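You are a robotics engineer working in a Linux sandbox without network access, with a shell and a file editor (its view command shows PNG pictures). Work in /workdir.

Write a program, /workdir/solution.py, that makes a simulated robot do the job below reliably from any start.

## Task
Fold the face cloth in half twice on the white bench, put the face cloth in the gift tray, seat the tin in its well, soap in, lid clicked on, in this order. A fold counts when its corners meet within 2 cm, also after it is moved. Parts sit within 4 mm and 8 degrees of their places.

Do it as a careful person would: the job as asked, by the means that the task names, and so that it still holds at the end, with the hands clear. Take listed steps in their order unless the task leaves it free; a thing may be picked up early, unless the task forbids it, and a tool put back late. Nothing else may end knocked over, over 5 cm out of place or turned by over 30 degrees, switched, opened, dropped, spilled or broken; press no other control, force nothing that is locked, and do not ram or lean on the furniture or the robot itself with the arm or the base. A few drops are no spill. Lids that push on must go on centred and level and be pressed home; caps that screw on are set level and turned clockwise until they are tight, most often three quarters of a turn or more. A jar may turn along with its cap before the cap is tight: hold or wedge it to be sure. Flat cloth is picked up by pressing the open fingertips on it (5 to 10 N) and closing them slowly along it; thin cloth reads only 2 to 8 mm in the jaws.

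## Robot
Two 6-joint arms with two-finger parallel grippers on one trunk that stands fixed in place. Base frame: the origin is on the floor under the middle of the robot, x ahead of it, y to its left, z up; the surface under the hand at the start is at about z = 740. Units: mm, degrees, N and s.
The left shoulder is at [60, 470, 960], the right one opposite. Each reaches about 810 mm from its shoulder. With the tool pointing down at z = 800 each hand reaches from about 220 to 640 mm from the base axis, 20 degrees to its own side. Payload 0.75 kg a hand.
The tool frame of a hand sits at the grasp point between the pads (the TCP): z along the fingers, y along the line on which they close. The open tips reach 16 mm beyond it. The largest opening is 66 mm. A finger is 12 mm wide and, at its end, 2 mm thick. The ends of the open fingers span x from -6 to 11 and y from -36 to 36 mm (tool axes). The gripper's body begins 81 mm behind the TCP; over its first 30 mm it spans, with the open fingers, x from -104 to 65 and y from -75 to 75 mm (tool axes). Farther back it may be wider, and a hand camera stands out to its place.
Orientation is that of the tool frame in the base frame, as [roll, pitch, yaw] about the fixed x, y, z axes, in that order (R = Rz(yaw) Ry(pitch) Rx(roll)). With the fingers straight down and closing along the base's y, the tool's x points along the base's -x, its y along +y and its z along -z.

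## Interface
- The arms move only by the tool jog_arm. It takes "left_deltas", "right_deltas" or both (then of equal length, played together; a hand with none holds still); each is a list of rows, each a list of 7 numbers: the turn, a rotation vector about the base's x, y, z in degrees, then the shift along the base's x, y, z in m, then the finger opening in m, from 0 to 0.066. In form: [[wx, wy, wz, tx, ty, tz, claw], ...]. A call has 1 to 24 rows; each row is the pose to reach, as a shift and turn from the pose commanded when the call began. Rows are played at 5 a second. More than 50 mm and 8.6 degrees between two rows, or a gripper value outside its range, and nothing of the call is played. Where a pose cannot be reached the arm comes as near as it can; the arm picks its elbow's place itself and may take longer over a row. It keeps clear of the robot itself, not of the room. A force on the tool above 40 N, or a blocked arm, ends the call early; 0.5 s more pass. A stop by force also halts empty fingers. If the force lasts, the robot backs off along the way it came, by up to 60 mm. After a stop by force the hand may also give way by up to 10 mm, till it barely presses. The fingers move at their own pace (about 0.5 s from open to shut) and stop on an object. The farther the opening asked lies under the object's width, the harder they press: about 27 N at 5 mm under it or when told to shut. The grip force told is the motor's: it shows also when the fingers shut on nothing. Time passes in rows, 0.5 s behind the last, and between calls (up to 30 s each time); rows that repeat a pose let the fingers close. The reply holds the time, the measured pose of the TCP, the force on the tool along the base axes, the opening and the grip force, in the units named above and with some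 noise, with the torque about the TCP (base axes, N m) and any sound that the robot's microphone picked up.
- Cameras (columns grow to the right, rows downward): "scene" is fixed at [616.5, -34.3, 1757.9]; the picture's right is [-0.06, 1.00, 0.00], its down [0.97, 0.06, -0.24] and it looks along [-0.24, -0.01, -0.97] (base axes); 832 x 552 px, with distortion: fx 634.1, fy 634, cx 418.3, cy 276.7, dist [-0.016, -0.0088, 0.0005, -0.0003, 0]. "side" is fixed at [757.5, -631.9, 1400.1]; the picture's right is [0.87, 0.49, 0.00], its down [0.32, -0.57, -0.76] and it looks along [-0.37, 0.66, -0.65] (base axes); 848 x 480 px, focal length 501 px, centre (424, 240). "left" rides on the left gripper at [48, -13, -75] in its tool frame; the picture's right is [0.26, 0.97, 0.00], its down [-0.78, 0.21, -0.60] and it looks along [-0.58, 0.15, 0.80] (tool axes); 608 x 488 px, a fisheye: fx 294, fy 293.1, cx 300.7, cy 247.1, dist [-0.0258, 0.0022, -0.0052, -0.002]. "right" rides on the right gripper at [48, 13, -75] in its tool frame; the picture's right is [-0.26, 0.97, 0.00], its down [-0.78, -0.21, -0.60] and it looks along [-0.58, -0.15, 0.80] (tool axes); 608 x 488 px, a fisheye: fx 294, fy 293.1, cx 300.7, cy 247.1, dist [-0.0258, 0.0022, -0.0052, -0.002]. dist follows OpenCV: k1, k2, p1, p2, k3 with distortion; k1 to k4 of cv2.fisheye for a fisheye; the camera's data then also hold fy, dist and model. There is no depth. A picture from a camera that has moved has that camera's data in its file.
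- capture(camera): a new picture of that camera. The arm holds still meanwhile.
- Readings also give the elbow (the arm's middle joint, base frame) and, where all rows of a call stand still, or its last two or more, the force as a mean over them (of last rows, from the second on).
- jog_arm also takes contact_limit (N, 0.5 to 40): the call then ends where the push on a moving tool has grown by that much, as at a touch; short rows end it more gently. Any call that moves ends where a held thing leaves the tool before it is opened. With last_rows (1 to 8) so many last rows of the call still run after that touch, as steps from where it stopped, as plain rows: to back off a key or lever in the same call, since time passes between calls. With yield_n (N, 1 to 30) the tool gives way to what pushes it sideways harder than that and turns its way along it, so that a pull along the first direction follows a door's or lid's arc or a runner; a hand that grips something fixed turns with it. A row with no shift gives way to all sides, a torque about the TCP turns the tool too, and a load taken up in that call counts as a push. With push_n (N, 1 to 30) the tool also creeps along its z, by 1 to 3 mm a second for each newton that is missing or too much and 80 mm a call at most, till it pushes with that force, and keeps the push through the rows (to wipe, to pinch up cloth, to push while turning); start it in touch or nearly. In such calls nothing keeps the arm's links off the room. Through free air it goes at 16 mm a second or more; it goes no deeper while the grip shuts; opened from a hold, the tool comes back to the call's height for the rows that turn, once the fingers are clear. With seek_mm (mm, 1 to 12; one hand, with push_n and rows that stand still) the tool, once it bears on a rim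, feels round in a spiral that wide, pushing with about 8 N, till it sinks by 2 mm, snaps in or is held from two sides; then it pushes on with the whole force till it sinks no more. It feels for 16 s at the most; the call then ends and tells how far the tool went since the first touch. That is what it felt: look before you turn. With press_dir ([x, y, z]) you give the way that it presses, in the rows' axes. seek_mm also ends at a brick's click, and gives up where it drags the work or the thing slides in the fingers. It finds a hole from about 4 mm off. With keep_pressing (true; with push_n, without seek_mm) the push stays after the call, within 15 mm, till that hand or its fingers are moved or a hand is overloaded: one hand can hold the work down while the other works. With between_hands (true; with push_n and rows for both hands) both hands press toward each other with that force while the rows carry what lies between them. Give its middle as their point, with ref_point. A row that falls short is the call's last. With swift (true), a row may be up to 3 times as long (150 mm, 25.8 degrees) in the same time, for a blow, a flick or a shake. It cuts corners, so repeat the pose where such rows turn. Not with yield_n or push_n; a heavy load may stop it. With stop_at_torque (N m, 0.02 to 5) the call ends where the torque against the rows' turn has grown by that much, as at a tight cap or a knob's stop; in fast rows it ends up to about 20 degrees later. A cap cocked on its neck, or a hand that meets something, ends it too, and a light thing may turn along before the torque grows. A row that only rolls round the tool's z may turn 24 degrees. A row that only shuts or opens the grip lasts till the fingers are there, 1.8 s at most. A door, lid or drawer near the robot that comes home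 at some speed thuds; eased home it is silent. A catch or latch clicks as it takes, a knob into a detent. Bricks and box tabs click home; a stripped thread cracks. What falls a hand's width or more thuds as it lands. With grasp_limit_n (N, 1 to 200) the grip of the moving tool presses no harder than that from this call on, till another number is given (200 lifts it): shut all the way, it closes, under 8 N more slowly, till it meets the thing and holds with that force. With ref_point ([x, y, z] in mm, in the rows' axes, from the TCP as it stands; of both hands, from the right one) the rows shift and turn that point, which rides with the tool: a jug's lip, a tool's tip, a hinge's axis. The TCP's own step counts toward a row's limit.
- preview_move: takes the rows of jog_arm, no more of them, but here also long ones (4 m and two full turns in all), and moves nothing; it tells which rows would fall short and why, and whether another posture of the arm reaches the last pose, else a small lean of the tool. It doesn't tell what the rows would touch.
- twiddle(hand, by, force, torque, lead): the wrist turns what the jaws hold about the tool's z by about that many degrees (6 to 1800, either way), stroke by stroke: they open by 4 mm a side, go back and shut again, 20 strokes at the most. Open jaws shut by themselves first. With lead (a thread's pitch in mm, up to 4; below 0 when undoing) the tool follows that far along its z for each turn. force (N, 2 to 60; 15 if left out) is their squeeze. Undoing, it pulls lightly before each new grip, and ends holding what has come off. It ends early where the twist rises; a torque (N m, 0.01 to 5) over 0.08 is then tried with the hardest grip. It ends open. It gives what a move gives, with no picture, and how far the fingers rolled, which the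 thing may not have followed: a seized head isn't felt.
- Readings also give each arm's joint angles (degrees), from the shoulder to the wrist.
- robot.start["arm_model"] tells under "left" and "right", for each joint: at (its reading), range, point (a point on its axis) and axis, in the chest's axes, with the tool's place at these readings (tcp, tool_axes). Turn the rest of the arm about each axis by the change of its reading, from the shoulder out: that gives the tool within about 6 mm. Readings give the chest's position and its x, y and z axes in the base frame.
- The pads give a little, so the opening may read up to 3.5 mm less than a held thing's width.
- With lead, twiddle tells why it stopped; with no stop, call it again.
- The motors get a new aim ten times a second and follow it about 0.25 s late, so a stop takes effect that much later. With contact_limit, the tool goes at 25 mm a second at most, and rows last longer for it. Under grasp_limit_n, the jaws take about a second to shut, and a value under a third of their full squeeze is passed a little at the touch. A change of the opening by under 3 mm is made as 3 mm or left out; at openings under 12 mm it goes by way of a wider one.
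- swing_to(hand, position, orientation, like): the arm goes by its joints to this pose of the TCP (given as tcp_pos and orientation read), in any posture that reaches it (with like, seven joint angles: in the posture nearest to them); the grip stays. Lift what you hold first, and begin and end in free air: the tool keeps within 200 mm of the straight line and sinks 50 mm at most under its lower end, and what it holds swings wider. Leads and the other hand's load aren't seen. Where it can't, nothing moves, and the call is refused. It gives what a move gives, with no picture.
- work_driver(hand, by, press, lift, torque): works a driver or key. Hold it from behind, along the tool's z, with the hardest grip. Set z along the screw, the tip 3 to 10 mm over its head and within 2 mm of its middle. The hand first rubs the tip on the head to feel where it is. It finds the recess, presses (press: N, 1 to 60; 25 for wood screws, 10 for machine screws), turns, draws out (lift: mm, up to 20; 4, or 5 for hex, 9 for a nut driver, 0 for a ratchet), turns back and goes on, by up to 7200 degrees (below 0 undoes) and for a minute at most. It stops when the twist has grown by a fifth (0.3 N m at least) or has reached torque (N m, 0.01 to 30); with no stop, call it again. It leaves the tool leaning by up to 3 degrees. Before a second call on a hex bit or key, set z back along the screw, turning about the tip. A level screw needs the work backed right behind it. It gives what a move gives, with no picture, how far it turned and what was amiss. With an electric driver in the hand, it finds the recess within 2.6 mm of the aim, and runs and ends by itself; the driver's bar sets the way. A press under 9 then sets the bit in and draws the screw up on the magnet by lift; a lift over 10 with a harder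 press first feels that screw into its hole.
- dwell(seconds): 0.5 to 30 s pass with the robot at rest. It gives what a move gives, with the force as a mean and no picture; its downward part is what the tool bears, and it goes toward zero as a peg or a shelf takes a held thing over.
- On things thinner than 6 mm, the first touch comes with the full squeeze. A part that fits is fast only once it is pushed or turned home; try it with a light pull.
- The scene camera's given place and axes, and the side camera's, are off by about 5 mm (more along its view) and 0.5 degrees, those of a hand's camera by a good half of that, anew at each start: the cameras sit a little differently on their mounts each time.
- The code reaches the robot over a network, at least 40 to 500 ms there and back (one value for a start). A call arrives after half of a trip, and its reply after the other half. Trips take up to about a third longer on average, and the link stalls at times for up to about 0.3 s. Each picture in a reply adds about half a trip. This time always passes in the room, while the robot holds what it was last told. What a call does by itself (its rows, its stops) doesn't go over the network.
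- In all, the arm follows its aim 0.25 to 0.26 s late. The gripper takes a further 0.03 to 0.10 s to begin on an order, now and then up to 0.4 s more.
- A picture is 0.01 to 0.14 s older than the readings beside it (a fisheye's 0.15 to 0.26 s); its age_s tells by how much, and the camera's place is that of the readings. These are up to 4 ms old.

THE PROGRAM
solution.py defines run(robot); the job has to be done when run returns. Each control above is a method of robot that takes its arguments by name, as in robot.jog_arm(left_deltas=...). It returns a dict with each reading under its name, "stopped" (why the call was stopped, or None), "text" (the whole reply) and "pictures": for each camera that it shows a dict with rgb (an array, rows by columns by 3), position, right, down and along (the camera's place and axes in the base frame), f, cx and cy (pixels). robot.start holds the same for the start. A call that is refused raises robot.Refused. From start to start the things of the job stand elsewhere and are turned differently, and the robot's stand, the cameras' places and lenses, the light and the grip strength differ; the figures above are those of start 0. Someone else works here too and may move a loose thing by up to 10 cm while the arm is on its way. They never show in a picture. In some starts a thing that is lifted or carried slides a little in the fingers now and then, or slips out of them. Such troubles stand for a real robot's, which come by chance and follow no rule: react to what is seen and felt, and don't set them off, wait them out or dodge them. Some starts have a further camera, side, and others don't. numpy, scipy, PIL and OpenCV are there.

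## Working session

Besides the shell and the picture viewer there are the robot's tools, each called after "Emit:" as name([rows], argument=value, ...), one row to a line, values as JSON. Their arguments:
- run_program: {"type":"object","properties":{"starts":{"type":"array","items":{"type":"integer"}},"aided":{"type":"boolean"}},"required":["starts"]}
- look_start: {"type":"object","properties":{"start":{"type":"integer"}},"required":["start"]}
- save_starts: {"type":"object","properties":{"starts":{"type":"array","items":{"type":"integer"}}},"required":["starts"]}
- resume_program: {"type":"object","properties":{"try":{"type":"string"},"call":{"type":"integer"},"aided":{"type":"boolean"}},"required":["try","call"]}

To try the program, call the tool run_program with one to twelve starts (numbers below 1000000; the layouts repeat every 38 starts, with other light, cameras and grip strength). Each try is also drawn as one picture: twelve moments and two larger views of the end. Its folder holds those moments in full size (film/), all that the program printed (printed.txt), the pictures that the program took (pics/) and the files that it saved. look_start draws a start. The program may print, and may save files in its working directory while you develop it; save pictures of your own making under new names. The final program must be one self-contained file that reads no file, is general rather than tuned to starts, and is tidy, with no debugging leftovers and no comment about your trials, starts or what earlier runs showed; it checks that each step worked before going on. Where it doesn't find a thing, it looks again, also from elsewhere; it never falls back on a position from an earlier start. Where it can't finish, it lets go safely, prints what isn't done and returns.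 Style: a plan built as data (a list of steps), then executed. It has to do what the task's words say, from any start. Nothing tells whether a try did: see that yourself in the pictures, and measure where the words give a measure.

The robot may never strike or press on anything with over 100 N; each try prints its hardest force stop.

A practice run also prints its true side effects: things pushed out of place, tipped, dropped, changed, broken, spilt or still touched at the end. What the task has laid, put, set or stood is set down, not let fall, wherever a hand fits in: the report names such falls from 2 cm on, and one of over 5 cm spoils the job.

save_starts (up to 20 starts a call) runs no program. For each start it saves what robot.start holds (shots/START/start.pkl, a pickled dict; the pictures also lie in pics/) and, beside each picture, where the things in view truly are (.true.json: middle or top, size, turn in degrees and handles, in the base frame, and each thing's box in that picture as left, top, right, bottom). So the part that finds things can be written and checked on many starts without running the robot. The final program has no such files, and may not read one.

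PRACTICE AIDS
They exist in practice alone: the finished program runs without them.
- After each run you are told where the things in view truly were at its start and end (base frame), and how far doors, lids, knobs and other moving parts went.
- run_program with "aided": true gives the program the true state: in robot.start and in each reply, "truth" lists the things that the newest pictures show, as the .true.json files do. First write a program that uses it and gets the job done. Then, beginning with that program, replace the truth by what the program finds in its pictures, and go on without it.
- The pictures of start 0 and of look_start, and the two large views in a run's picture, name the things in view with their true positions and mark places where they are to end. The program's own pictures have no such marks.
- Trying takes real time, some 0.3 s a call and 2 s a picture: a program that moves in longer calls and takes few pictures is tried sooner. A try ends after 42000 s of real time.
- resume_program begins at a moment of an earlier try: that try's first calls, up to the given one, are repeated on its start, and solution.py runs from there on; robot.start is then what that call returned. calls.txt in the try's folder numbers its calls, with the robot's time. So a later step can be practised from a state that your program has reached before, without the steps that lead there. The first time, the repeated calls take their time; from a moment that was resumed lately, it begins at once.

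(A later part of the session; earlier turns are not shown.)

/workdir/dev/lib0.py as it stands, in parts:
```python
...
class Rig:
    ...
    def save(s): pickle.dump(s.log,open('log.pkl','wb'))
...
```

Emit:
run_program(starts=[212,213,214,215,216,217,218,219,220,221,222,223])

```text
start 212: the program ran to its end; ended at 338 s after 175 calls; force stops 0; side effects: none; picture: runs/058_start212/film.png
truly, at the start (base frame, mm): face cloth middle [517.0, -96.0, 743.0], its own corners [[343.0, 41.0, 743.0], [379.0, -259.0, 743.0], [681.0, -228.0, 743.0], [645.0, 72.0, 743.0]], 100% lying open; white bench top [680.0, 240.0, 740.0], turned -90.0 degrees; gift tray top [559.0, 285.0, 745.0], turned -95.0 degrees; gift tray middle [555.0, 247.0, 754.0], turned -95.0 degrees; soap tin middle [339.0, 369.0, 760.0], turned -118.0 degrees; round soap middle [361.0, 247.0, 758.0], turned 92.0 degrees; soap tin lid middle [337.0, 126.0, 752.0], turned 68.0 degrees; tin board middle [361.0, 247.0, 743.0], turned -88.0 degrees; folded yellow t-shirt middle [504.0, 606.0, 775.0], turned -89.0 degrees; folded yellow t-shirt middle [521.0, 611.0, 755.0], turned -91.0 degrees; shirt board middle [510.0, 610.0, 743.0], turned -90.0 degrees
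truly, at the end (base frame, mm): face cloth middle [559.0, 284.0, 759.0], its own corners [[495.0, 358.0, 757.0], [497.0, 353.0, 763.0], [499.0, 354.0, 771.0], [497.0, 358.0, 748.0]], 27% lying open; white bench top [680.0, 240.0, 740.0], turned -90.0 degrees; gift tray top [559.0, 285.0, 745.0], turned -95.0 degrees; gift tray middle [555.0, 248.0, 754.0], turned -95.0 degrees; soap tin middle [545.0, 137.0, 759.0], turned -71.0 degrees; round soap middle [545.0, 135.0, 760.0], turned 142.0 degrees; soap tin lid middle [545.0, 137.0, 770.0], turned 69.0 degrees; folded yellow t-shirt middle [504.0, 606.0, 775.0], turned -89.0 degrees; folded yellow t-shirt middle [521.0, 611.0, 755.0], turned -91.0 degrees; shirt board middle [510.0, 610.0, 743.0], turned -90.0 degrees; tin board middle [361.0, 248.0, 743.0], turned -88.0 degrees
put the soap in the tin: the soap has moved
put the soap in the tin: not achieved in this attempt
All done.

start 213: the program ran to its end; ended at 331 s after 190 calls; force stops 0; side effects: none; picture: runs/058_start213/film.png
truly, at the start (base frame, mm): face cloth middle [467.0, -146.0, 743.0], its own corners [[287.0, -17.0, 743.0], [337.0, -315.0, 743.0], [638.0, -270.0, 743.0], [587.0, 28.0, 743.0]], 100% lying open; white bench top [680.0, 190.0, 740.0], turned -90.0 degrees; gift tray top [546.0, 251.0, 745.0], turned -90.0 degrees; gift tray middle [546.0, 213.0, 754.0], turned -90.0 degrees; soap tin middle [311.0, 321.0, 758.0], turned -91.0 degrees; round soap middle [364.0, 214.0, 758.0], turned 90.0 degrees; soap tin lid middle [316.0, 144.0, 752.0], turned -168.0 degrees; tin board middle [364.0, 214.0, 743.0], turned -90.0 degrees; folded yellow t-shirt middle [503.0, 556.0, 775.0], turned -89.0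 degrees
truly, at the end (base frame, mm): face cloth middle [553.0, 252.0, 759.0], its own corners [[487.0, 321.0, 755.0], [486.0, 326.0, 761.0], [497.0, 325.0, 770.0], [487.0, 318.0, 748.0]], 26% lying open; white bench top [680.0, 190.0, 740.0], turned -90.0 degrees; gift tray top [545.0, 251.0, 745.0], turned -90.0 degrees; gift tray middle [545.0, 213.0, 754.0], turned -90.0 degrees; soap tin middle [545.0, 102.0, 759.0], turned 4.0 degrees; round soap middle [546.0, 103.0, 760.0], turned 36.0 degrees; soap tin lid middle [545.0, 102.0, 770.0], turned 147.0 degrees; folded yellow t-shirt middle [503.0, 556.0, 775.0], turned -89.0 degrees; folded yellow t-shirt middle [520.0, 561.0, 755.0], turned -91.0 degrees; shirt board middle [510.0, 560.0, 743.0], turned -90.0 degrees; tin board middle [363.0, 214.0, 743.0], turned -90.0 degrees
All done.

start 214: the program ran to its end; ended at 340 s after 186 calls; force stops 0; side effects: none; picture: runs/058_start214/film.png
truly, at the start (base frame, mm): face cloth middle [525.0, -134.0, 743.0], its own corners [[320.0, -49.0, 743.0], [437.0, -328.0, 743.0], [719.0, -215.0, 743.0], [602.0, 63.0, 743.0]], 100% lying open; white bench top [680.0, 240.0, 740.0], turned -90.0 degrees; gift tray top [542.0, 279.0, 745.0], turned -87.0 degrees; gift tray middle [544.0, 242.0, 754.0], turned -87.0 degrees; soap tin middle [318.0, 389.0, 759.0], turned -126.0 degrees; round soap middle [366.0, 255.0, 758.0], turned 90.0 degrees; soap tin lid middle [352.0, 175.0, 752.0], turned 71.0 degrees; tin board middle [366.0, 255.0, 743.0], turned -90.0 degrees; folded yellow t-shirt middle [504.0, 606.0, 775.0], turned -89.0 degrees; folded yellow t-shirt middle [521.0, 611.0, 755.0], turned -91.0 degrees; shirt board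 middle [510.0, 610.0, 743.0], turned -90.0 degrees
truly, at the end (base frame, mm): face cloth middle [545.0, 278.0, 760.0], its own corners [[480.0, 341.0, 755.0], [472.0, 347.0, 758.0], [484.0, 347.0, 771.0], [483.0, 337.0, 749.0]], 26% lying open; white bench top [680.0, 240.0, 740.0], turned -90.0 degrees; gift tray top [542.0, 279.0, 745.0], turned -87.0 degrees; gift tray middle [544.0, 242.0, 754.0], turned -87.0 degrees; soap tin middle [550.0, 131.0, 759.0], turned -45.0 degrees; round soap middle [551.0, 131.0, 760.0], turned 153.0 degrees; soap tin lid middle [550.0, 131.0, 770.0], turned 146.0 degrees; folded yellow t-shirt middle [504.0, 606.0, 775.0], turned -89.0 degrees; folded yellow t-shirt middle [521.0, 611.0, 755.0], turned -91.0 degrees; shirt board middle [510.0, 610.0, 743.0], turned -90.0 degrees; tin board middle [366.0, 255.0, 743.0], turned -90.0 degrees
All done.

start 215: the program ran to its end; ended at 369 s after 188 calls; force stops 0; side effects: none; picture: runs/058_start215/film.png
truly, at the start (base frame, mm): face cloth middle [550.0, -177.0, 743.0], its own corners [[342.0, -100.0, 743.0], [470.0, -374.0, 743.0], [747.0, -251.0, 743.0], [620.0, 22.0, 743.0]], 100% lying open; white bench top [680.0, 190.0, 740.0], turned -90.0 degrees; gift tray top [563.0, 239.0, 745.0], turned -92.0 degrees; gift tray middle [561.0, 201.0, 754.0], turned -92.0 degrees; soap tin middle [333.0, 354.0, 758.0], turned 178.0 degrees; round soap middle [366.0, 205.0, 758.0], turned 90.0 degrees; soap tin lid middle [318.0, 123.0, 752.0], turned 29.0 degrees; tin board middle [366.0, 205.0, 743.0], turned -90.0 degrees; folded yellow t-shirt middle [504.0, 556.0, 775.0], turned -89.0 degrees; folded yellow t-shirt middle [521.0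, 561.0, 755.0], turned -91.0 degrees; shirt board middle [510.0, 560.0, 743.0], turned -90.0 degrees
truly, at the end (base frame, mm): face cloth middle [569.0, 238.0, 759.0], its own corners [[507.0, 313.0, 760.0], [501.0, 311.0, 767.0], [514.0, 310.0, 770.0], [504.0, 310.0, 748.0]], 27% lying open; white bench top [680.0, 190.0, 740.0], turned -90.0 degrees; gift tray top [563.0, 239.0, 745.0], turned -92.0 degrees; gift tray middle [561.0, 201.0, 754.0], turned -92.0 degrees; soap tin middle [555.0, 89.0, 759.0], turned -136.0 degrees; round soap middle [556.0, 89.0, 760.0], turned 153.0 degrees; soap tin lid middle [555.0, 89.0, 770.0], turned 125.0 degrees; folded yellow t-shirt middle [504.0, 556.0, 775.0], turned -89.0 degrees; folded yellow t-shirt middle [521.0, 561.0, 755.0], turned -91.0 degrees; shirt board middle [510.0, 560.0, 743.0], turned -90.0 degrees; tin board middle [366.0, 205.0, 743.0], turned -90.0 degrees
All done.

start 216: the program ran to its end; ended at 715 s after 342 calls; force stops 0; side effects: none; picture: runs/058_start216/film.png
truly, at the start (base frame, mm): face cloth middle [521.0, -64.0, 743.0], its own corners [[360.0, 88.0, 743.0], [369.0, -214.0, 743.0], [673.0, -210.0, 743.0], [663.0, 92.0, 743.0]], 100% lying open; white bench top [680.0, 290.0, 740.0], turned -90.0 degrees; gift tray top [568.0, 325.0, 745.0], turned -91.0 degrees; gift tray middle [567.0, 288.0, 754.0], turned -91.0 degrees; soap tin middle [337.0, 445.0, 760.0], turned -170.0 degrees; round soap middle [355.0, 335.0, 758.0], turned 90.0 degrees; soap tin lid middle [335.0, 206.0, 752.0], turned -51.0 degrees; tin board middle [355.0, 335.0, 743.0], turned -90.0 degrees; folded yellow t-shirt middle [503.0, 656.0, 775.0], turned -89.0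 degrees; folded yellow t-shirt middle [520.0, 661.0, 755.0], turned -91.0 degrees; shirt board middle [510.0, 660.0, 743.0], turned -90.0 degrees
truly, at the end (base frame, mm): face cloth middle [570.0, 324.0, 759.0], its own corners [[504.0, 396.0, 759.0], [499.0, 387.0, 761.0], [505.0, 387.0, 771.0], [507.0, 393.0, 748.0]], 28% lying open; white bench top [680.0, 290.0, 740.0], turned -90.0 degrees; gift tray top [567.0, 326.0, 745.0], turned -91.0 degrees; gift tray middle [566.0, 288.0, 754.0], turned -91.0 degrees; soap tin middle [435.0, 458.0, 754.0], turned -156.0 degrees; round soap middle [433.0, 457.0, 755.0], turned 102.0 degrees; soap tin lid middle [335.0, 206.0, 752.0], turned -51.0 degrees; tin board middle [355.0, 335.0, 743.0], turned -90.0 degrees; folded yellow t-shirt middle [503.0, 656.0, 775.0], turned -89.0 degrees; folded yellow t-shirt middle [520.0, 661.0, 755.0], turned -91.0 degrees; shirt board middle [510.0, 660.0, 743.0], turned -90.0 degrees
put the soap in the tin: not achieved in this attempt
put the soap in the tin: the soap was not found
put the soap in the tin: not achieved in this attempt
put the soap in the tin: the soap was not found
put the soap in the tin: not achieved in this attempt
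put the soap in the tin: the soap was not found
put the soap in the tin: not achieved in this attempt
put the soap in the tin: the soap was not found
put the soap in the tin: not achieved in this attempt
put the soap in the tin: the soap was missed
put the soap in the tin: not achieved in this attempt
Not done: put the soap in the tin; set the lid on the tin; click the lid on.

start 217: the program ran to its end; ended at 310 s after 167 calls; force stops 0; side effects: none; picture: runs/058_start217/film.png
truly, at the start (base frame, mm): face cloth middle [471.0, -132.0, 743.0], its own corners [[305.0, 15.0, 743.0], [324.0, -287.0, 743.0], [628.0, -273.0, 743.0], [608.0, 28.0, 743.0]], 100% lying open; white bench top [680.0, 190.0, 740.0], turned -90.0 degrees; gift tray top [538.0, 258.0, 745.0], turned -89.0 degrees; gift tray middle [538.0, 220.0, 754.0], turned -89.0 degrees; soap tin middle [314.0, 293.0, 758.0], turned 49.0 degrees; round soap middle [366.0, 205.0, 758.0], turned 90.0 degrees; soap tin lid middle [346.0, 118.0, 752.0], turned 8.0 degrees; tin board middle [366.0, 205.0, 743.0], turned -90.0 degrees; folded yellow t-shirt middle [504.0, 556.0, 775.0], turned -89.0 degrees; folded yellow t-shirt middle [521.0, 561.0, 755.0], turned -91.0 degrees; shirt board middle [510.0, 560.0, 743.0], turned -90.0 degrees
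truly, at the end (base frame, mm): face cloth middle [541.0, 264.0, 758.0], its own corners [[470.0, 325.0, 754.0], [465.0, 327.0, 759.0], [472.0, 328.0, 769.0], [474.0, 328.0, 748.0]], 26% lying open; white bench top [680.0, 190.0, 740.0], turned -90.0 degrees; gift tray top [537.0, 258.0, 745.0], turned -89.0 degrees; gift tray middle [538.0, 221.0, 754.0], turned -89.0 degrees; soap tin middle [540.0, 109.0, 759.0], turned 148.0 degrees; round soap middle [541.0, 108.0, 760.0], turned 154.0 degrees; soap tin lid middle [540.0, 109.0, 770.0], turned 64.0 degrees; folded yellow t-shirt middle [504.0, 556.0, 775.0], turned -89.0 degrees; folded yellow t-shirt middle [521.0, 561.0, 755.0], turned -91.0 degrees; shirt board middle [510.0, 560.0, 743.0], turned -90.0 degrees; tin board middle [367.0, 205.0, 743.0], turned -90.0 degrees
All done.

start 218: the program ran to its end; ended at 337 s after 187 calls; force stops 0; side effects: none; picture: runs/058_start218/film.png
truly, at the start (base frame, mm): face cloth middle [498.0, -129.0, 743.0], its own corners [[294.0, -43.0, 743.0], [409.0, -322.0, 743.0], [692.0, -212.0, 743.0], [577.0, 67.0, 743.0]], 100% lying open; white bench top [680.0, 240.0, 740.0], turned -90.0 degrees; gift tray top [566.0, 284.0, 745.0], turned -97.0 degrees; gift tray middle [562.0, 247.0, 754.0], turned -97.0 degrees; soap tin middle [314.0, 328.0, 758.0], turned 11.0 degrees; round soap middle [366.0, 255.0, 758.0], turned 90.0 degrees; soap tin lid middle [366.0, 165.0, 752.0], turned 90.0 degrees; tin board middle [366.0, 255.0, 743.0], turned -90.0 degrees; folded yellow t-shirt middle [504.0, 606.0, 775.0], turned -89.0 degrees; folded yellow t-shirt middle [521.0, 611.0, 755.0], turned -91.0 degrees; shirt board middle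 [510.0, 610.0, 743.0], turned -90.0 degrees
truly, at the end (base frame, mm): face cloth middle [564.0, 284.0, 759.0], its own corners [[514.0, 367.0, 756.0], [513.0, 366.0, 761.0], [523.0, 369.0, 768.0], [513.0, 365.0, 748.0]], 27% lying open; white bench top [680.0, 240.0, 740.0], turned -90.0 degrees; gift tray top [566.0, 285.0, 745.0], turned -97.0 degrees; gift tray middle [561.0, 248.0, 754.0], turned -97.0 degrees; soap tin middle [546.0, 138.0, 759.0], turned 106.0 degrees; round soap middle [546.0, 138.0, 760.0], turned 151.0 degrees; soap tin lid middle [546.0, 138.0, 770.0], turned 145.0 degrees; folded yellow t-shirt middle [504.0, 606.0, 775.0], turned -89.0 degrees; folded yellow t-shirt middle [521.0, 611.0, 755.0], turned -91.0 degrees; shirt board middle [510.0, 610.0, 743.0], turned -90.0 degrees; tin board middle [366.0, 255.0, 743.0], turned -90.0 degrees
All done.

start 219: the program ran to its end; ended at 346 s after 196 calls; force stops 0; side effects: none; picture: runs/058_start219/film.png
truly, at the start (base frame, mm): face cloth middle [501.0, -223.0, 743.0], its own corners [[307.0, -116.0, 743.0], [391.0, -406.0, 743.0], [685.0, -326.0, 743.0], [600.0, -37.0, 743.0]], 100% lying open; white bench top [680.0, 190.0, 740.0], turned -90.0 degrees; gift tray top [571.0, 241.0, 745.0], turned -98.0 degrees; gift tray middle [566.0, 204.0, 754.0], turned -98.0 degrees; soap tin middle [301.0, 266.0, 758.0], turned -138.0 degrees; round soap middle [350.0, 175.0, 758.0], turned 86.0 degrees; soap tin lid middle [344.0, 85.0, 752.0], turned 86.0 degrees; tin board middle [350.0, 175.0, 743.0], turned -94.0 degrees; folded yellow t-shirt middle [504.0, 556.0, 775.0], turned -89.0 degrees
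truly, at the end (base frame, mm): face cloth middle [572.0, 244.0, 759.0], its own corners [[523.0, 326.0, 756.0], [517.0, 326.0, 761.0], [529.0, 323.0, 772.0], [526.0, 323.0, 748.0]], 27% lying open; white bench top [680.0, 190.0, 740.0], turned -90.0 degrees; gift tray top [571.0, 241.0, 745.0], turned -98.0 degrees; gift tray middle [566.0, 204.0, 754.0], turned -98.0 degrees; soap tin middle [548.0, 93.0, 759.0], turned -29.0 degrees; round soap middle [549.0, 94.0, 760.0], turned 144.0 degrees; soap tin lid middle [548.0, 93.0, 770.0], turned 144.0 degrees; folded yellow t-shirt middle [504.0, 556.0, 775.0], turned -89.0 degrees; folded yellow t-shirt middle [521.0, 561.0, 755.0], turned -91.0 degrees; shirt board middle [510.0, 560.0, 743.0], turned -90.0 degrees; tin board middle [350.0, 175.0, 743.0], turned -94.0 degrees
put the soap in the tin: the soap was missed
put the soap in the tin: not achieved in this attempt
All done.

start 220: the program ran to its end; ended at 364 s after 177 calls; force stops 0; side effects: none; picture: runs/058_start220/film.png
truly, at the start (base frame, mm): face cloth middle [464.0, -2.0, 743.0], its own corners [[292.0, 138.0, 743.0], [324.0, -163.0, 743.0], [626.0, -136.0, 743.0], [594.0, 164.0, 743.0]], 100% lying open; white bench top [630.0, 340.0, 740.0], turned -90.0 degrees; gift tray top [490.0, 397.0, 745.0], turned -89.0 degrees; gift tray middle [491.0, 359.0, 754.0], turned -89.0 degrees; soap tin middle [282.0, 424.0, 760.0], turned 153.0 degrees; round soap middle [316.0, 355.0, 758.0], turned 90.0 degrees; soap tin lid middle [275.0, 254.0, 752.0], turned -152.0 degrees; tin board middle [316.0, 355.0, 743.0], turned -90.0 degrees; folded yellow t-shirt middle [454.0, 706.0, 775.0], turned -89.0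 degrees; folded yellow t-shirt middle [471.0, 711.0, 755.0], turned -91.0 degrees; shirt board middle [460.0, 710.0, 743.0], turned -90.0 degrees
truly, at the end (base frame, mm): face cloth middle [485.0, 393.0, 759.0], its own corners [[421.0, 466.0, 754.0], [414.0, 453.0, 760.0], [428.0, 458.0, 770.0], [420.0, 463.0, 748.0]], 27% lying open; white bench top [630.0, 340.0, 740.0], turned -90.0 degrees; gift tray top [490.0, 397.0, 745.0], turned -89.0 degrees; gift tray middle [490.0, 360.0, 754.0], turned -89.0 degrees; soap tin middle [491.0, 248.0, 759.0], turned 41.0 degrees; round soap middle [491.0, 248.0, 760.0], turned 167.0 degrees; soap tin lid middle [491.0, 248.0, 770.0], turned -52.0 degrees; tin board middle [316.0, 355.0, 743.0], turned -90.0 degrees; folded yellow t-shirt middle [454.0, 706.0, 775.0], turned -89.0 degrees; folded yellow t-shirt middle [471.0, 711.0, 755.0], turned -91.0 degrees; shirt board middle [460.0, 710.0, 743.0], turned -90.0 degrees
All done.

start 221: the program ran to its end; ended at 364 s after 179 calls; force stops 0; side effects: none; picture: runs/058_start221/film.png
truly, at the start (base frame, mm): face cloth middle [434.0, -138.0, 743.0], its own corners [[293.0, 33.0, 743.0], [264.0, -268.0, 743.0], [566.0, -302.0, 743.0], [594.0, -1.0, 743.0]], 100% lying open; white bench top [630.0, 240.0, 740.0], turned -90.0 degrees; gift tray top [518.0, 280.0, 745.0], turned -93.0 degrees; gift tray middle [516.0, 243.0, 754.0], turned -93.0 degrees; soap tin middle [284.0, 339.0, 760.0], turned 95.0 degrees; round soap middle [307.0, 265.0, 758.0], turned 86.0 degrees; soap tin lid middle [302.0, 175.0, 752.0], turned 86.0 degrees; tin board middle [307.0, 265.0, 743.0], turned -94.0 degrees; folded yellow t-shirt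 middle [454.0, 606.0, 775.0], turned -89.0 degrees; folded yellow t-shirt middle [471.0, 611.0, 755.0], turned -91.0 degrees; shirt board middle [460.0, 610.0, 743.0], turned -90.0 degrees
truly, at the end (base frame, mm): face cloth middle [521.0, 281.0, 759.0], its own corners [[463.0, 354.0, 756.0], [455.0, 348.0, 760.0], [464.0, 351.0, 771.0], [461.0, 355.0, 748.0]], 27% lying open; white bench top [630.0, 240.0, 740.0], turned -90.0 degrees; gift tray top [516.0, 283.0, 745.0], turned -94.0 degrees; gift tray middle [513.0, 245.0, 754.0], turned -94.0 degrees; soap tin middle [505.0, 134.0, 759.0], turned 169.0 degrees; round soap middle [505.0, 135.0, 760.0], turned 169.0 degrees; soap tin lid middle [505.0, 134.0, 770.0], turned 160.0 degrees; folded yellow t-shirt middle [454.0, 606.0, 775.0], turned -89.0 degrees; folded yellow t-shirt middle [471.0, 611.0, 755.0], turned -91.0 degrees; shirt board middle [460.0, 610.0, 743.0], turned -90.0 degrees; tin board middle [307.0, 265.0, 743.0], turned -94.0 degrees
All done.

start 222: the program ran to its end; ended at 345 s after 179 calls; force stops 0; side effects: none; picture: runs/058_start222/film.png
truly, at the start (base frame, mm): face cloth middle [486.0, -108.0, 743.0], its own corners [[303.0, 16.0, 743.0], [360.0, -280.0, 743.0], [660.0, -228.0, 743.0], [601.0, 69.0, 743.0]], 100% lying open; white bench top [680.0, 290.0, 740.0], turned -90.0 degrees; gift tray top [587.0, 353.0, 745.0], turned -91.0 degrees; gift tray middle [587.0, 315.0, 754.0], turned -91.0 degrees; soap tin middle [312.0, 419.0, 758.0], turned -103.0 degrees; round soap middle [366.0, 305.0, 758.0], turned 90.0 degrees; soap tin lid middle [344.0, 152.0, 750.0], turned 107.0 degrees; tin board middle [366.0, 305.0, 743.0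], turned -90.0 degrees; folded yellow t-shirt middle [504.0, 656.0, 775.0], turned -89.0 degrees; folded yellow t-shirt middle [521.0, 661.0, 755.0], turned -91.0 degrees; shirt board middle [510.0, 660.0, 743.0], turned -90.0 degrees
truly, at the end (base frame, mm): face cloth middle [584.0, 351.0, 759.0], its own corners [[518.0, 423.0, 758.0], [515.0, 416.0, 763.0], [526.0, 419.0, 771.0], [524.0, 424.0, 748.0]], 26% lying open; white bench top [680.0, 290.0, 740.0], turned -90.0 degrees; gift tray top [587.0, 353.0, 745.0], turned -91.0 degrees; gift tray middle [586.0, 315.0, 754.0], turned -91.0 degrees; soap tin middle [583.0, 204.0, 759.0], turned -17.0 degrees; round soap middle [581.0, 204.0, 760.0], turned 146.0 degrees; soap tin lid middle [583.0, 204.0, 770.0], turned 109.0 degrees; tin board middle [366.0, 305.0, 743.0], turned -90.0 degrees; folded yellow t-shirt middle [504.0, 656.0, 775.0], turned -89.0 degrees; folded yellow t-shirt middle [521.0, 661.0, 755.0], turned -91.0 degrees; shirt board middle [510.0, 660.0, 743.0], turned -90.0 degrees
All done.

start 223: the program ran to its end; ended at 271 s after 162 calls; force stops 0; side effects: none; picture: runs/058_start223/film.png
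truly, at the start (base frame, mm): face cloth middle [501.0, -93.0, 743.0], its own corners [[333.0, 51.0, 743.0], [356.0, -250.0, 743.0], [660.0, -232.0, 743.0], [635.0, 69.0, 743.0]], 100% lying open; white bench top [680.0, 290.0, 740.0], turned -90.0 degrees; gift tray top [561.0, 332.0, 745.0], turned -86.0 degrees; gift tray middle [564.0, 294.0, 754.0], turned -86.0 degrees; soap tin middle [341.0, 411.0, 760.0], turned -123.0 degrees; round soap middle [348.0, 309.0, 758.0], turned 87.0 degrees; soap tin lid middle [343.0, 219.0, 752.0], turned 87.0 degrees; tin board middle [348.0, 309.0, 743.0], turned -93.0 degrees; folded yellow t-shirt middle [504.0, 656.0, 775.0], turned -89.0 degrees; folded yellow t-shirt middle [521.0, 661.0, 755.0], turned -91.0 degrees; shirt board middle [510.0, 660.0, 743.0], turned -90.0 degrees
truly, at the end (base frame, mm): face cloth middle [559.0, 332.0, 758.0], its own corners [[494.0, 403.0, 755.0], [492.0, 400.0, 761.0], [504.0, 407.0, 769.0], [495.0, 402.0, 748.0]], 27% lying open; white bench top [680.0, 290.0, 740.0], turned -90.0 degrees; gift tray top [560.0, 333.0, 745.0], turned -86.0 degrees; gift tray middle [562.0, 295.0, 754.0], turned -86.0 degrees; soap tin middle [568.0, 184.0, 759.0], turned -61.0 degrees; round soap middle [569.0, 186.0, 760.0], turned 145.0 degrees; soap tin lid middle [568.0, 184.0, 770.0], turned 158.0 degrees; tin board middle [348.0, 309.0, 743.0], turned -93.0 degrees; folded yellow t-shirt middle [504.0, 656.0, 775.0], turned -89.0 degrees; folded yellow t-shirt middle [521.0, 661.0, 755.0], turned -91.0 degrees; shirt board middle [510.0, 660.0, 743.0], turned -90.0 degrees
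All done.
```

View /workdir/runs/058_start216/film.png

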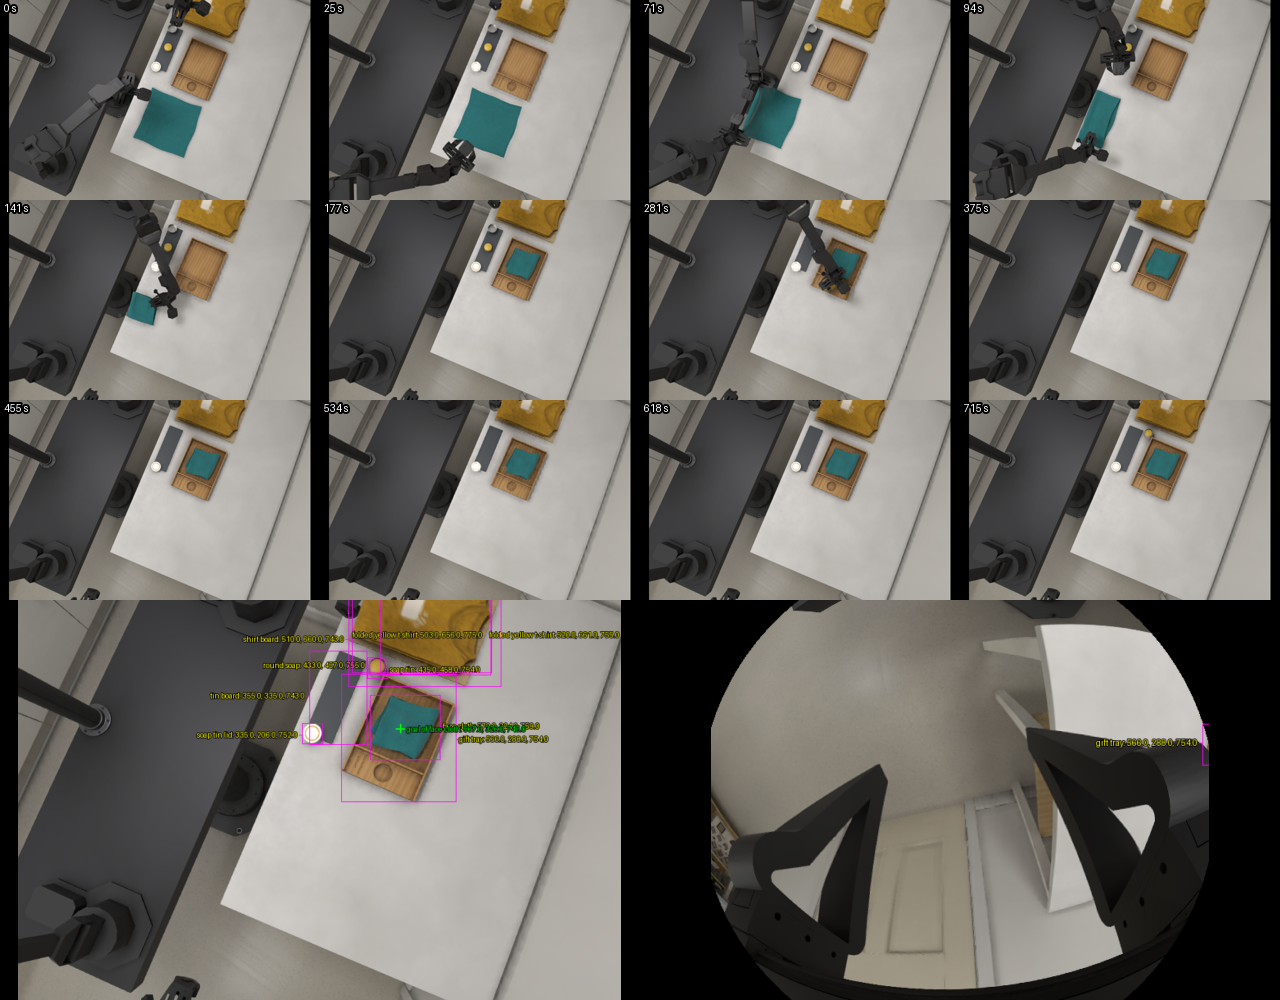

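```bash
cd /workdir; ls runs/058_start216; ls runs/058_start216/pics | grep png | tr '\n' ' '; sed -n '85,175p' runs/058_start216/calls.txt | cut -c1-150
```

```text
calls.txt
film
film.png
pics
printed.txt
solution.py
000_left.png 000_right.png 000_scene.png 000_side.png 002_scene.png 004_left.png 007_left.png 009_left.png 012_scene.png 013_scene.png 015_right.png 018_right.png 020_right.png 023_scene.png 029_scene.png 041_scene.png 045_left.png 046_right.png 051_scene.png 052_scene.png 056_scene.png 064_left.png 066_left.png 071_scene.png 072_scene.png 076_scene.png 087_scene.png 096_scene.png 097_scene.png 099_left.png 104_left.png 110_left.png 116_left.png 119_left.png 121_left.png 127_left.png 129_scene.png 131_left.png 134_left.png 140_left.png 146_left.png 148_left.png 154_left.png 156_scene.png 158_left.png 160_left.png 162_left.png 165_left.png 167_left.png 169_left.png 171_left.png 173_left.png 176_left.png 178_left.png 180_left.png 182_left.png 184_left.png 187_left.png 189_left.png 191_left.png 193_left.png 195_left.png 201_left.png 203_scene.png 205_left.png 207_left.png 209_left.png 211_left.png 214_left.png 216_left.png 218_left.png 220_left.png 222_left.png 224_left.png 227_left.png 229_left.png 231_left.png 233_left.png 235_left.png 237_left.png 240_left.png 245_left.png 247_scene.png 249_left.png 251_left.png 253_left.png 255_left.png 257_left.png 260_left.png 262_left.png 264_left.png 266_left.png 268_left.png 270_left.png 272_left.png 274_left.png 277_left.png 279_left.png 281_left.png 283_left.png 288_left.png 291_scene.png 293_left.png 295_left.png 297_left.png 299_left.png 301_left.png 303_left.png 306_left.png 308_left.png 310_left.png 312_left.png 314_left.png 316_left.png 318_left.png 320_left.png 323_left.png 325_left.png 327_left.png 332_left.png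 334_scene.png 336_left.png 338_left.png 340_left.png 342_left.png 344_left.png 346_left.png 348_left.png 351_left.png 353_left.png 355_left.png 357_left.png 359_left.png 361_left.png 363_left.png 367_left.png 372_left.png 379_left.png 85 192.5 s jog_arm
86 194.6 s jog_arm
87 196.4 s jog_arm
88 200.9 s jog_arm
89 201.4 s capture
90 204.4 s jog_arm
91 207.3 s jog_arm
92 210.3 s jog_arm
93 213.2 s jog_arm
94 213.7 s capture
95 217.0 s jog_arm
96 219.9 s jog_arm
97 220.4 s capture
98 223.6 s jog_arm
99 224.1 s capture
100 226.5 s jog_arm
101 228.1 s jog_arm
102 229.8 s jog_arm
103 231.6 s jog_arm
104 232.0 s capture
105 235.6 s jog_arm
106 236.0 s capture
107 240.6 s jog_arm
108 241.0 s capture
109 242.5 s jog_arm
110 245.2 s jog_arm
111 245.7 s capture
112 247.8 s jog_arm
113 249.8 s jog_arm
114 251.6 s jog_arm
115 255.9 s jog_arm
116 256.3 s capture
117 259.4 s jog_arm
118 262.3 s jog_arm
119 265.2 s jog_arm
120 268.1 s jog_arm
121 268.5 s capture
122 271.8 s jog_arm
123 272.1 s capture
124 274.6 s jog_arm
125 281.0 s jog_arm
126 282.7 s jog_arm
127 284.4 s jog_arm
128 284.8 s capture
129 288.4 s jog_arm
130 288.9 s capture
131 293.1 s jog_arm
132 293.6 s capture
133 298.0 s jog_arm
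134 298.4 s capture
135 302.6 s jog_arm
136 303.0 s capture
137 307.5 s jog_arm
138 307.9 s capture
139 312.1 s jog_arm
140 312.6 s capture
141 315.8 s jog_arm
142 316.2 s capture
143 320.2 s jog_arm
144 320.6 s capture
145 323.1 s jog_arm
146 323.6 s capture
147 325.8 s jog_arm
148 326.3 s capture
149 329.8 s jog_arm
150 330.2 s capture
151 333.4 s jog_arm
152 333.8 s capture
153 336.9 s jog_arm
154 337.3 s capture
155 341.2 s jog_arm
156 341.6 s capture
157 345.4 s jog_arm
158 345.9 s capture
159 348.6 s jog_arm
160 349.1 s capture
161 353.6 s jog_arm
162 354.1 s capture
163 357.8 s jog_arm
164 358.3 s capture
165 360.7 s jog_arm
166 361.1 s capture
167 363.1 s jog_arm
168 365.4 s jog_arm
169 367.1 s jog_arm
170 370.8 s jog_arm
171 371.3 s capture
172 374.6 s jog_arm
173 375.0 s capture
174 379.1 s jog_arm
175 379.4 s capture
```

```bash
cd /workdir; cat src/c_parts.py
```

```text
# ---------------------------------------------------------------- the round parts

def drum_outline(eye, radius, height, rounding, channel, sign):
    """The silhouette of an upright drum with rounded edges whose top centre is the origin."""
    ring = circle(radius - rounding, 0, channel, sign)
    out, sight = unit(ring.points), unit(eye - ring.points + UP * height / 2)
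    facing = (out * sight).sum(1, keepdims=True)
    normals = unit(out * np.abs(sight[:, 2:]) - UP * facing)
    points = ring.points - UP * np.where(facing > 0, height - rounding, rounding) + rounding * normals
    edges = [ring._replace(points=points)]
    if np.hypot(*eye[:2]) > 1.5 * radius:
        for side in (-1, 1):
            foot = radius * heading(azimuth_of(eye) + side * np.degrees(np.arccos(radius / np.hypot(*eye[:2]))))
            edges.append(line(*[foot - UP * rounding, foot - UP * (height - rounding)][::-side], 5, channel, sign))
    return edges


def tin_edges(eye):
    return [circle(TIN_BORE, 0, "shade", 1, count=72)] + drum_outline(eye, TIN.radius, TIN.height, 0.3, "tone", 0)


def rim_edges(_eye):
    """The tin in its well mirrors the wood, so only its rim shows."""
    return [circle(TIN_BORE, 0, "shade", 1, count=90), circle(TIN.radius, 0, "brown", 1, count=90)]


def well_edges(_eye):
    return [circle(WELL_RADIUS, 0, count=90)]


def soap_edges(eye):
    return drum_outline(eye, SOAP.radius, SOAP.height, 5.4, "gold", -1)


def lid_edges(eye):
    ring = [circle(LID_RING[0], 0, "gold", 1), circle(LID_RING[1], 0, "gold", -1)]
    return ring + drum_outline(eye, LID.radius, LID.height, 0.5, "tone", 0)


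def band(cell, inner, outer):
    """A kernel that averages over a ring, and the outward direction in each of its cells."""
    x, y = np.meshgrid(*[np.arange(-int(40 / cell), int(40 / cell) + 1) * cell] * 2)
    ring = ((np.hypot(x, y) >= inner) & (np.hypot(x, y) <= outer)).astype(np.float32)
    return ring / ring.sum(), np.arctan2(y, x).astype(np.float32)


def ring_mean(image, cell, inner, outer):
    return cv2.filter2D(image.astype(np.float32), -1, band(cell, inner, outer)[0])


def soap_evidence(view, chart):
    gold = np.clip((view.at(view.yellow * view.clear, chart.points) - 0.19) / 0.07, 0, 1)
    return ring_mean(gold, chart.cell, 0, 18) - ring_mean(gold, chart.cell, 28, 36)


def lid_evidence(view, chart):
    yellow = view.at(view.yellow * view.clear, chart.points)
    ridge = cv2.morphologyEx(yellow, cv2.MORPH_TOPHAT, np.ones((int(10 / chart.cell) | 1,) * 2))
    gold = np.clip(ridge / 0.05 - 0.2, 0, 1)
    not_metal = ring_mean(yellow > 0.22, chart.cell, 0, 13) + ring_mean(view.at(view.light, chart.points) < 0.4, chart.cell, 0, 22)
    return 1.3 * (ring_mean(gold, chart.cell, 18, 22) - ring_mean(gold, chart.cell, 0, 14) - not_metal
                  - 0.5 * ring_mean(gold, chart.cell, 25, 27))


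def tin_evidence(view, chart):
    shade, clear = view.at(view.shade, chart.points), cv2.erode(view.at(view.clear, chart.points), np.ones((5, 5)))
    slope_y, slope_x = np.gradient(cv2.GaussianBlur(shade, (0, 0), 0.8), chart.cell)
    size = (slope_x ** 2 + slope_y ** 2 + 0.006 ** 2) / np.maximum(clear, 1e-6)
    kernel, outward = band(chart.cell, TIN.radius - 3, TIN.radius + 1)
    round_edge = (cv2.filter2D(((slope_x ** 2 - slope_y ** 2) / size).astype(np.float32), -1, kernel * np.cos(2 * outward))
                  + cv2.filter2D((2 * slope_x * slope_y / size).astype(np.float32), -1, kernel * np.sin(2 * outward)))
    not_metal = (view.at(view.yellow, chart.points) > 0.08) | (view.at(view.teal, chart.points) > 0.2) | (shade < 0.55)
    return 1.3 * round_edge - 2 * ring_mean(not_metal, chart.cell, 0, 22)


# A part's frame lies at the middle of its top. The fingertips take it at depth below that, and tilts are what is
# allowed for in pictures, one after the other. It goes into or onto a mouth this high above the bench with these edges.
Part = namedtuple("Part", "name radius height depth squeeze tilts evidence edges mouth mouth_edges")
TIN = Part("tin", 26.0, 28.0, 12.0, 14.0, (7.0,), tin_evidence, tin_edges, BLOCK_HEIGHT, well_edges)
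SOAP = Part("soap", 22.0, 24.0, 13.5, 20.0, (0.01, 8.0), soap_evidence, soap_edges, TIN_TOP, rim_edges)
LID = Part("lid", 28.0, 13.0, 9.5, 18.0, (7.0,), lid_evidence, lid_edges, TIN_TOP, rim_edges)


def spots(view, part, chart, most=3, apart=12):
    """The likeliest places of a part's top, best first."""
    evidence, found = part.evidence(view, chart), []
    while len(found) < most:
        _, peak, _, cell = cv2.minMaxLoc(evidence)
        if peak < 0.25:
            break
        found.append(chart.world(cell))
        cv2.circle(evidence, cell, int(apart / chart.cell), 0, -1)
    return found


def fit_part(view, part, guess, doubt=1.0):
    best = None
    for tilt in part.tilts:
        step, spread = np.zeros(6), doubt * np.array([3, 3, 2.5, tilt, tilt, 0.01])
        for _ in range(2):
            step = scan_shape(view, part.edges, guess, spread, step)
        fit = fit_shape([view], part.edges, guess, spread, (3, 2, 2), start=step)
        if best is None or fit.support > best.support + 0.12:
            best = fit
        if best.support > 0.75:
            break
    return best


def find_part(view, part, near, radius, rises=(0,)):
    """The best fit of a part that stands about upright within radius of a point, or so much higher. Else None."""
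    fits = [fit_part(view, part, frame(spot))
            for rise in rises for spot in spots(view, part, Chart.around(near + UP * rise, radius + 40, 1.0))]
    fit = max((each for each in fits if each.seen > 0.6), key=lambda each: each.support, default=None)
    return fit if fit and fit.support > 0.5 else None


def tilt_of(pose):
    return float(np.degrees(np.arccos(np.clip(pose[2, 2], -1, 1))))
```

```bash
cd /workdir; python3 - <<'EOF'
from PIL import Image, ImageDraw
d='/workdir/runs/058_start216/pics/'
ns=['127_left','148_left','154_left','158_left','201_left','363_left','367_left','372_left','379_left']
m=Image.new('RGB',(608*3,488*3))
for i,n in enumerate(ns):
    x=Image.open(d+n+'.png').convert('RGB'); ImageDraw.Draw(x).text((10,10),n,fill=(255,0,0)); m.paste(x,(608*(i%3),488*(i//3)))
m.save('dev/img/a.png')
EOF
tail -32 runs/058_start216/calls.txt | tr '\n' ';'; cat runs/058_start216/pics/154_left.json | head -c 900; cat src/b_view.py | head -120
```

```text
311 651.9 s jog_arm;312 652.3 s capture;313 655.8 s jog_arm;314 656.1 s capture;315 659.4 s jog_arm;316 659.7 s capture;317 662.8 s jog_arm;318 663.2 s capture;319 666.6 s jog_arm;320 667.0 s capture;321 670.7 s jog_arm;322 671.2 s capture;323 673.6 s jog_arm;324 674.1 s capture;325 676.5 s jog_arm;326 679.3 s jog_arm;327 682.1 s jog_arm;328 682.5 s capture;329 685.5 s jog_arm;330 688.2 s jog_arm;331 691.0 s jog_arm;332 691.4 s capture;333 693.8 s jog_arm;334 695.6 s jog_arm;335 697.5 s jog_arm;336 702.1 s jog_arm;337 703.6 s jog_arm;338 707.4 s jog_arm;339 707.9 s capture;340 709.6 s jog_arm;341 712.8 s jog_arm;342 714.3 s jog_arm;{"position": [504.1, 204.4, 892.0], "right": [0.3452, 0.938, -0.0294], "down": [0.5474, -0.1757, 0.8182], "along": [0.7623, -0.2986, -0.5742], "f": 294.0, "cx": 300.7, "cy":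 247.1, "fy": 293.1, "dist": [-0.0258, 0.0022, -0.0052, -0.002], "model": "fisheye", "age_s": 0.182}

# ---------------------------------------------------------------- pictures

def stated_pose(picture):
    u, _, v = np.linalg.svd(np.array([picture["right"], picture["down"], picture["along"]], float).T)
    return frame(picture["position"], u @ v)


def sample(image, pixels):
    """Image values at fractional pixels, given as an array of rows x columns x 2."""
    return cv2.remap(image, pixels.astype(np.float32), None, cv2.INTER_LINEAR, borderMode=cv2.BORDER_CONSTANT)


class Chart:
    """A grid on a level plane, for looking at a picture as from straight above."""

    def __init__(self, height, cell, area=WORK_AREA):
        self.cell, self.origin = cell, np.array([area[0], area[2], height])
        x, y = np.meshgrid(np.arange(area[0], area[1], cell), np.arange(area[2], area[3], cell))
        self.points = np.dstack([x, y, np.full_like(x, height)]).astype(float)

    @classmethod
    def around(cls, point, radius, cell):
        return cls(point[2], cell, (point[0] - radius, point[0] + radius, point[1] - radius, point[1] + radius))

    def world(self, cells):
        cells = np.asarray(cells, float)
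        return self.origin + self.cell * np.concatenate([cells, 0 * cells[..., :1]], -1)


class View:
    """A picture, its lens and the pose of the camera that took it. white is how that camera tends to see the bench."""

    def __init__(self, picture, pose, white=None):
        self.pose = pose
        self.focal = np.array([picture["f"], picture.get("fy", picture["f"])], float)
        self.centre = np.array([picture["cx"], picture["cy"]], float)
        self.fisheye = picture.get("model") == "fisheye"
        self.dist = np.array(picture.get("dist", [0.0] * 5), float)
        self.rgb = cv2.GaussianBlur(np.asarray(picture["rgb"], np.float32)[..., :3], (0, 0), 0.7)
        self.clear = np.zeros(self.rgb.shape[:2], np.uint8)
        self.clear[2:-2, 2:-2] = 1
        if self.fisheye:
            rows, columns = np.indices(self.clear.shape)
            self.clear[np.hypot(columns - self.centre[0], rows - self.centre[1]) > self.focal[0]] = 0
        self.white = self.bench_colour(white)
        red, green, blue = np.moveaxis((self.rgb + 6) / self.white, 2, 0)
        self.warm = (red - blue) / (red + blue)
        self.teal = (green - red) / (green + red)
        self.yellow = (green - blue) / (green + blue)
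        self.light = (red + green + blue) / 3
        self.tone = np.sqrt(np.dstack([red, green, blue]))
        self.brown, self.gold, self.green = red - blue, green - blue, green - red
        self.shade = np.sqrt(self.light)
        self.dim = np.minimum(self.rgb.max(2), 110) / 400

    def bench_colour(self, white):
        usual, purity = (np.full(3, 180.0, np.float32), 0.6) if white is None else (white, 0.88)
        colours = sample(self.rgb, self.project(Chart(BENCH, 8.0).points)).reshape(-1, 3) + 6
        shares = colours / usual
        colours = colours[shares.min(1) > np.maximum(purity * shares.max(1), 0.45)]
        if len(colours) < 50:
            return usual
        brightness = colours.sum(1)
        return np.median(colours[brightness >= np.median(brightness)], 0)

    def posed(self, pose):
        view = copy.copy(self)
        view.pose = pose
        return view

    def project(self, points):
        x, y, z = np.moveaxis((np.asarray(points, float) - self.pose[:3, 3]) @ self.pose[:3, :3], -1, 0)
        k = self.dist
        if self.fisheye:
            radius = np.hypot(x, y) + 1e-9
            angle = np.minimum(np.arctan2(radius, z), 1.4)
            a = angle ** 2
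            gain = angle * (1 + a * (k[0] + a * (k[1] + a * (k[2] + a * k[3])))) / radius
            x, y = x * gain, y * gain
        else:
            x, y = x / np.maximum(z, 1.0), y / np.maximum(z, 1.0)
            a = x * x + y * y
            b = np.minimum(a, 1.5)
            gain = 1 + b * (k[0] + b * (k[1] + b * k[4]))
            x, y = (x * gain + 2 * k[2] * x * y + k[3] * (a + 2 * x * x),
                    y * gain + 2 * k[3] * x * y + k[2] * (a + 2 * y * y))
        return np.stack([x, y], -1) * self.focal + self.centre

    def hide(self, corners):
        """Marks what the convex body with these corners covers."""
        pixels = self.project(corners[:, None] + np.linspace(0, 1, 3)[:, None, None, None] * (corners - corners[:, None]))
        cv2.fillConvexPoly(self.clear, cv2.convexHull(pixels.reshape(-1, 2).round().astype(np.int32)), 0)

    def at(self, image, points):
        pixels = self.project(points)
        return sample(image, pixels) if pixels.ndim == 3 else sample(image, pixels.reshape(1, -1, 2))[0]

    def sees(self, points):
        return self.at(self.clear, points) > 0

    def across(self, edge, offsets):
        """Pixels and normals of an edge, and the picture's slope at these offsets from it."""
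        pixels = self.project(edge.points)
        along = unit(self.project(edge.points + 0.1 * edge.tangents) - pixels + 1e-12)
        normals = along[:, ::-1] * [-1, 1]
        section = pixels[:, None] + normals[:, None] * offsets[:, None]
        profile = np.mean([sample(getattr(self, edge.channel), section + along[:, None] * k) for k in (-1.5, 0, 1.5)], 0)
        slope = np.gradient(profile, offsets, axis=1)
        if slope.ndim == 3:
            return pixels, normals, np.linalg.norm(slope, axis=2)
        return pixels, normals, edge.sign * slope if edge.sign else np.abs(slope)

    def match(self, edge, reach):
        """For each point of an edge, the strongest slope within reach: its pixel, normal and whether there is one."""
        offsets = np.arange(-reach - 1, reach + 1.1, 0.5)
        pixels, normals, slope = self.across(edge, offsets)
        inner = slope[:, 1:-1]
        peaks = inner * (inner >= slope[:, :-2]) * (inner >= slope[:, 2:])
```

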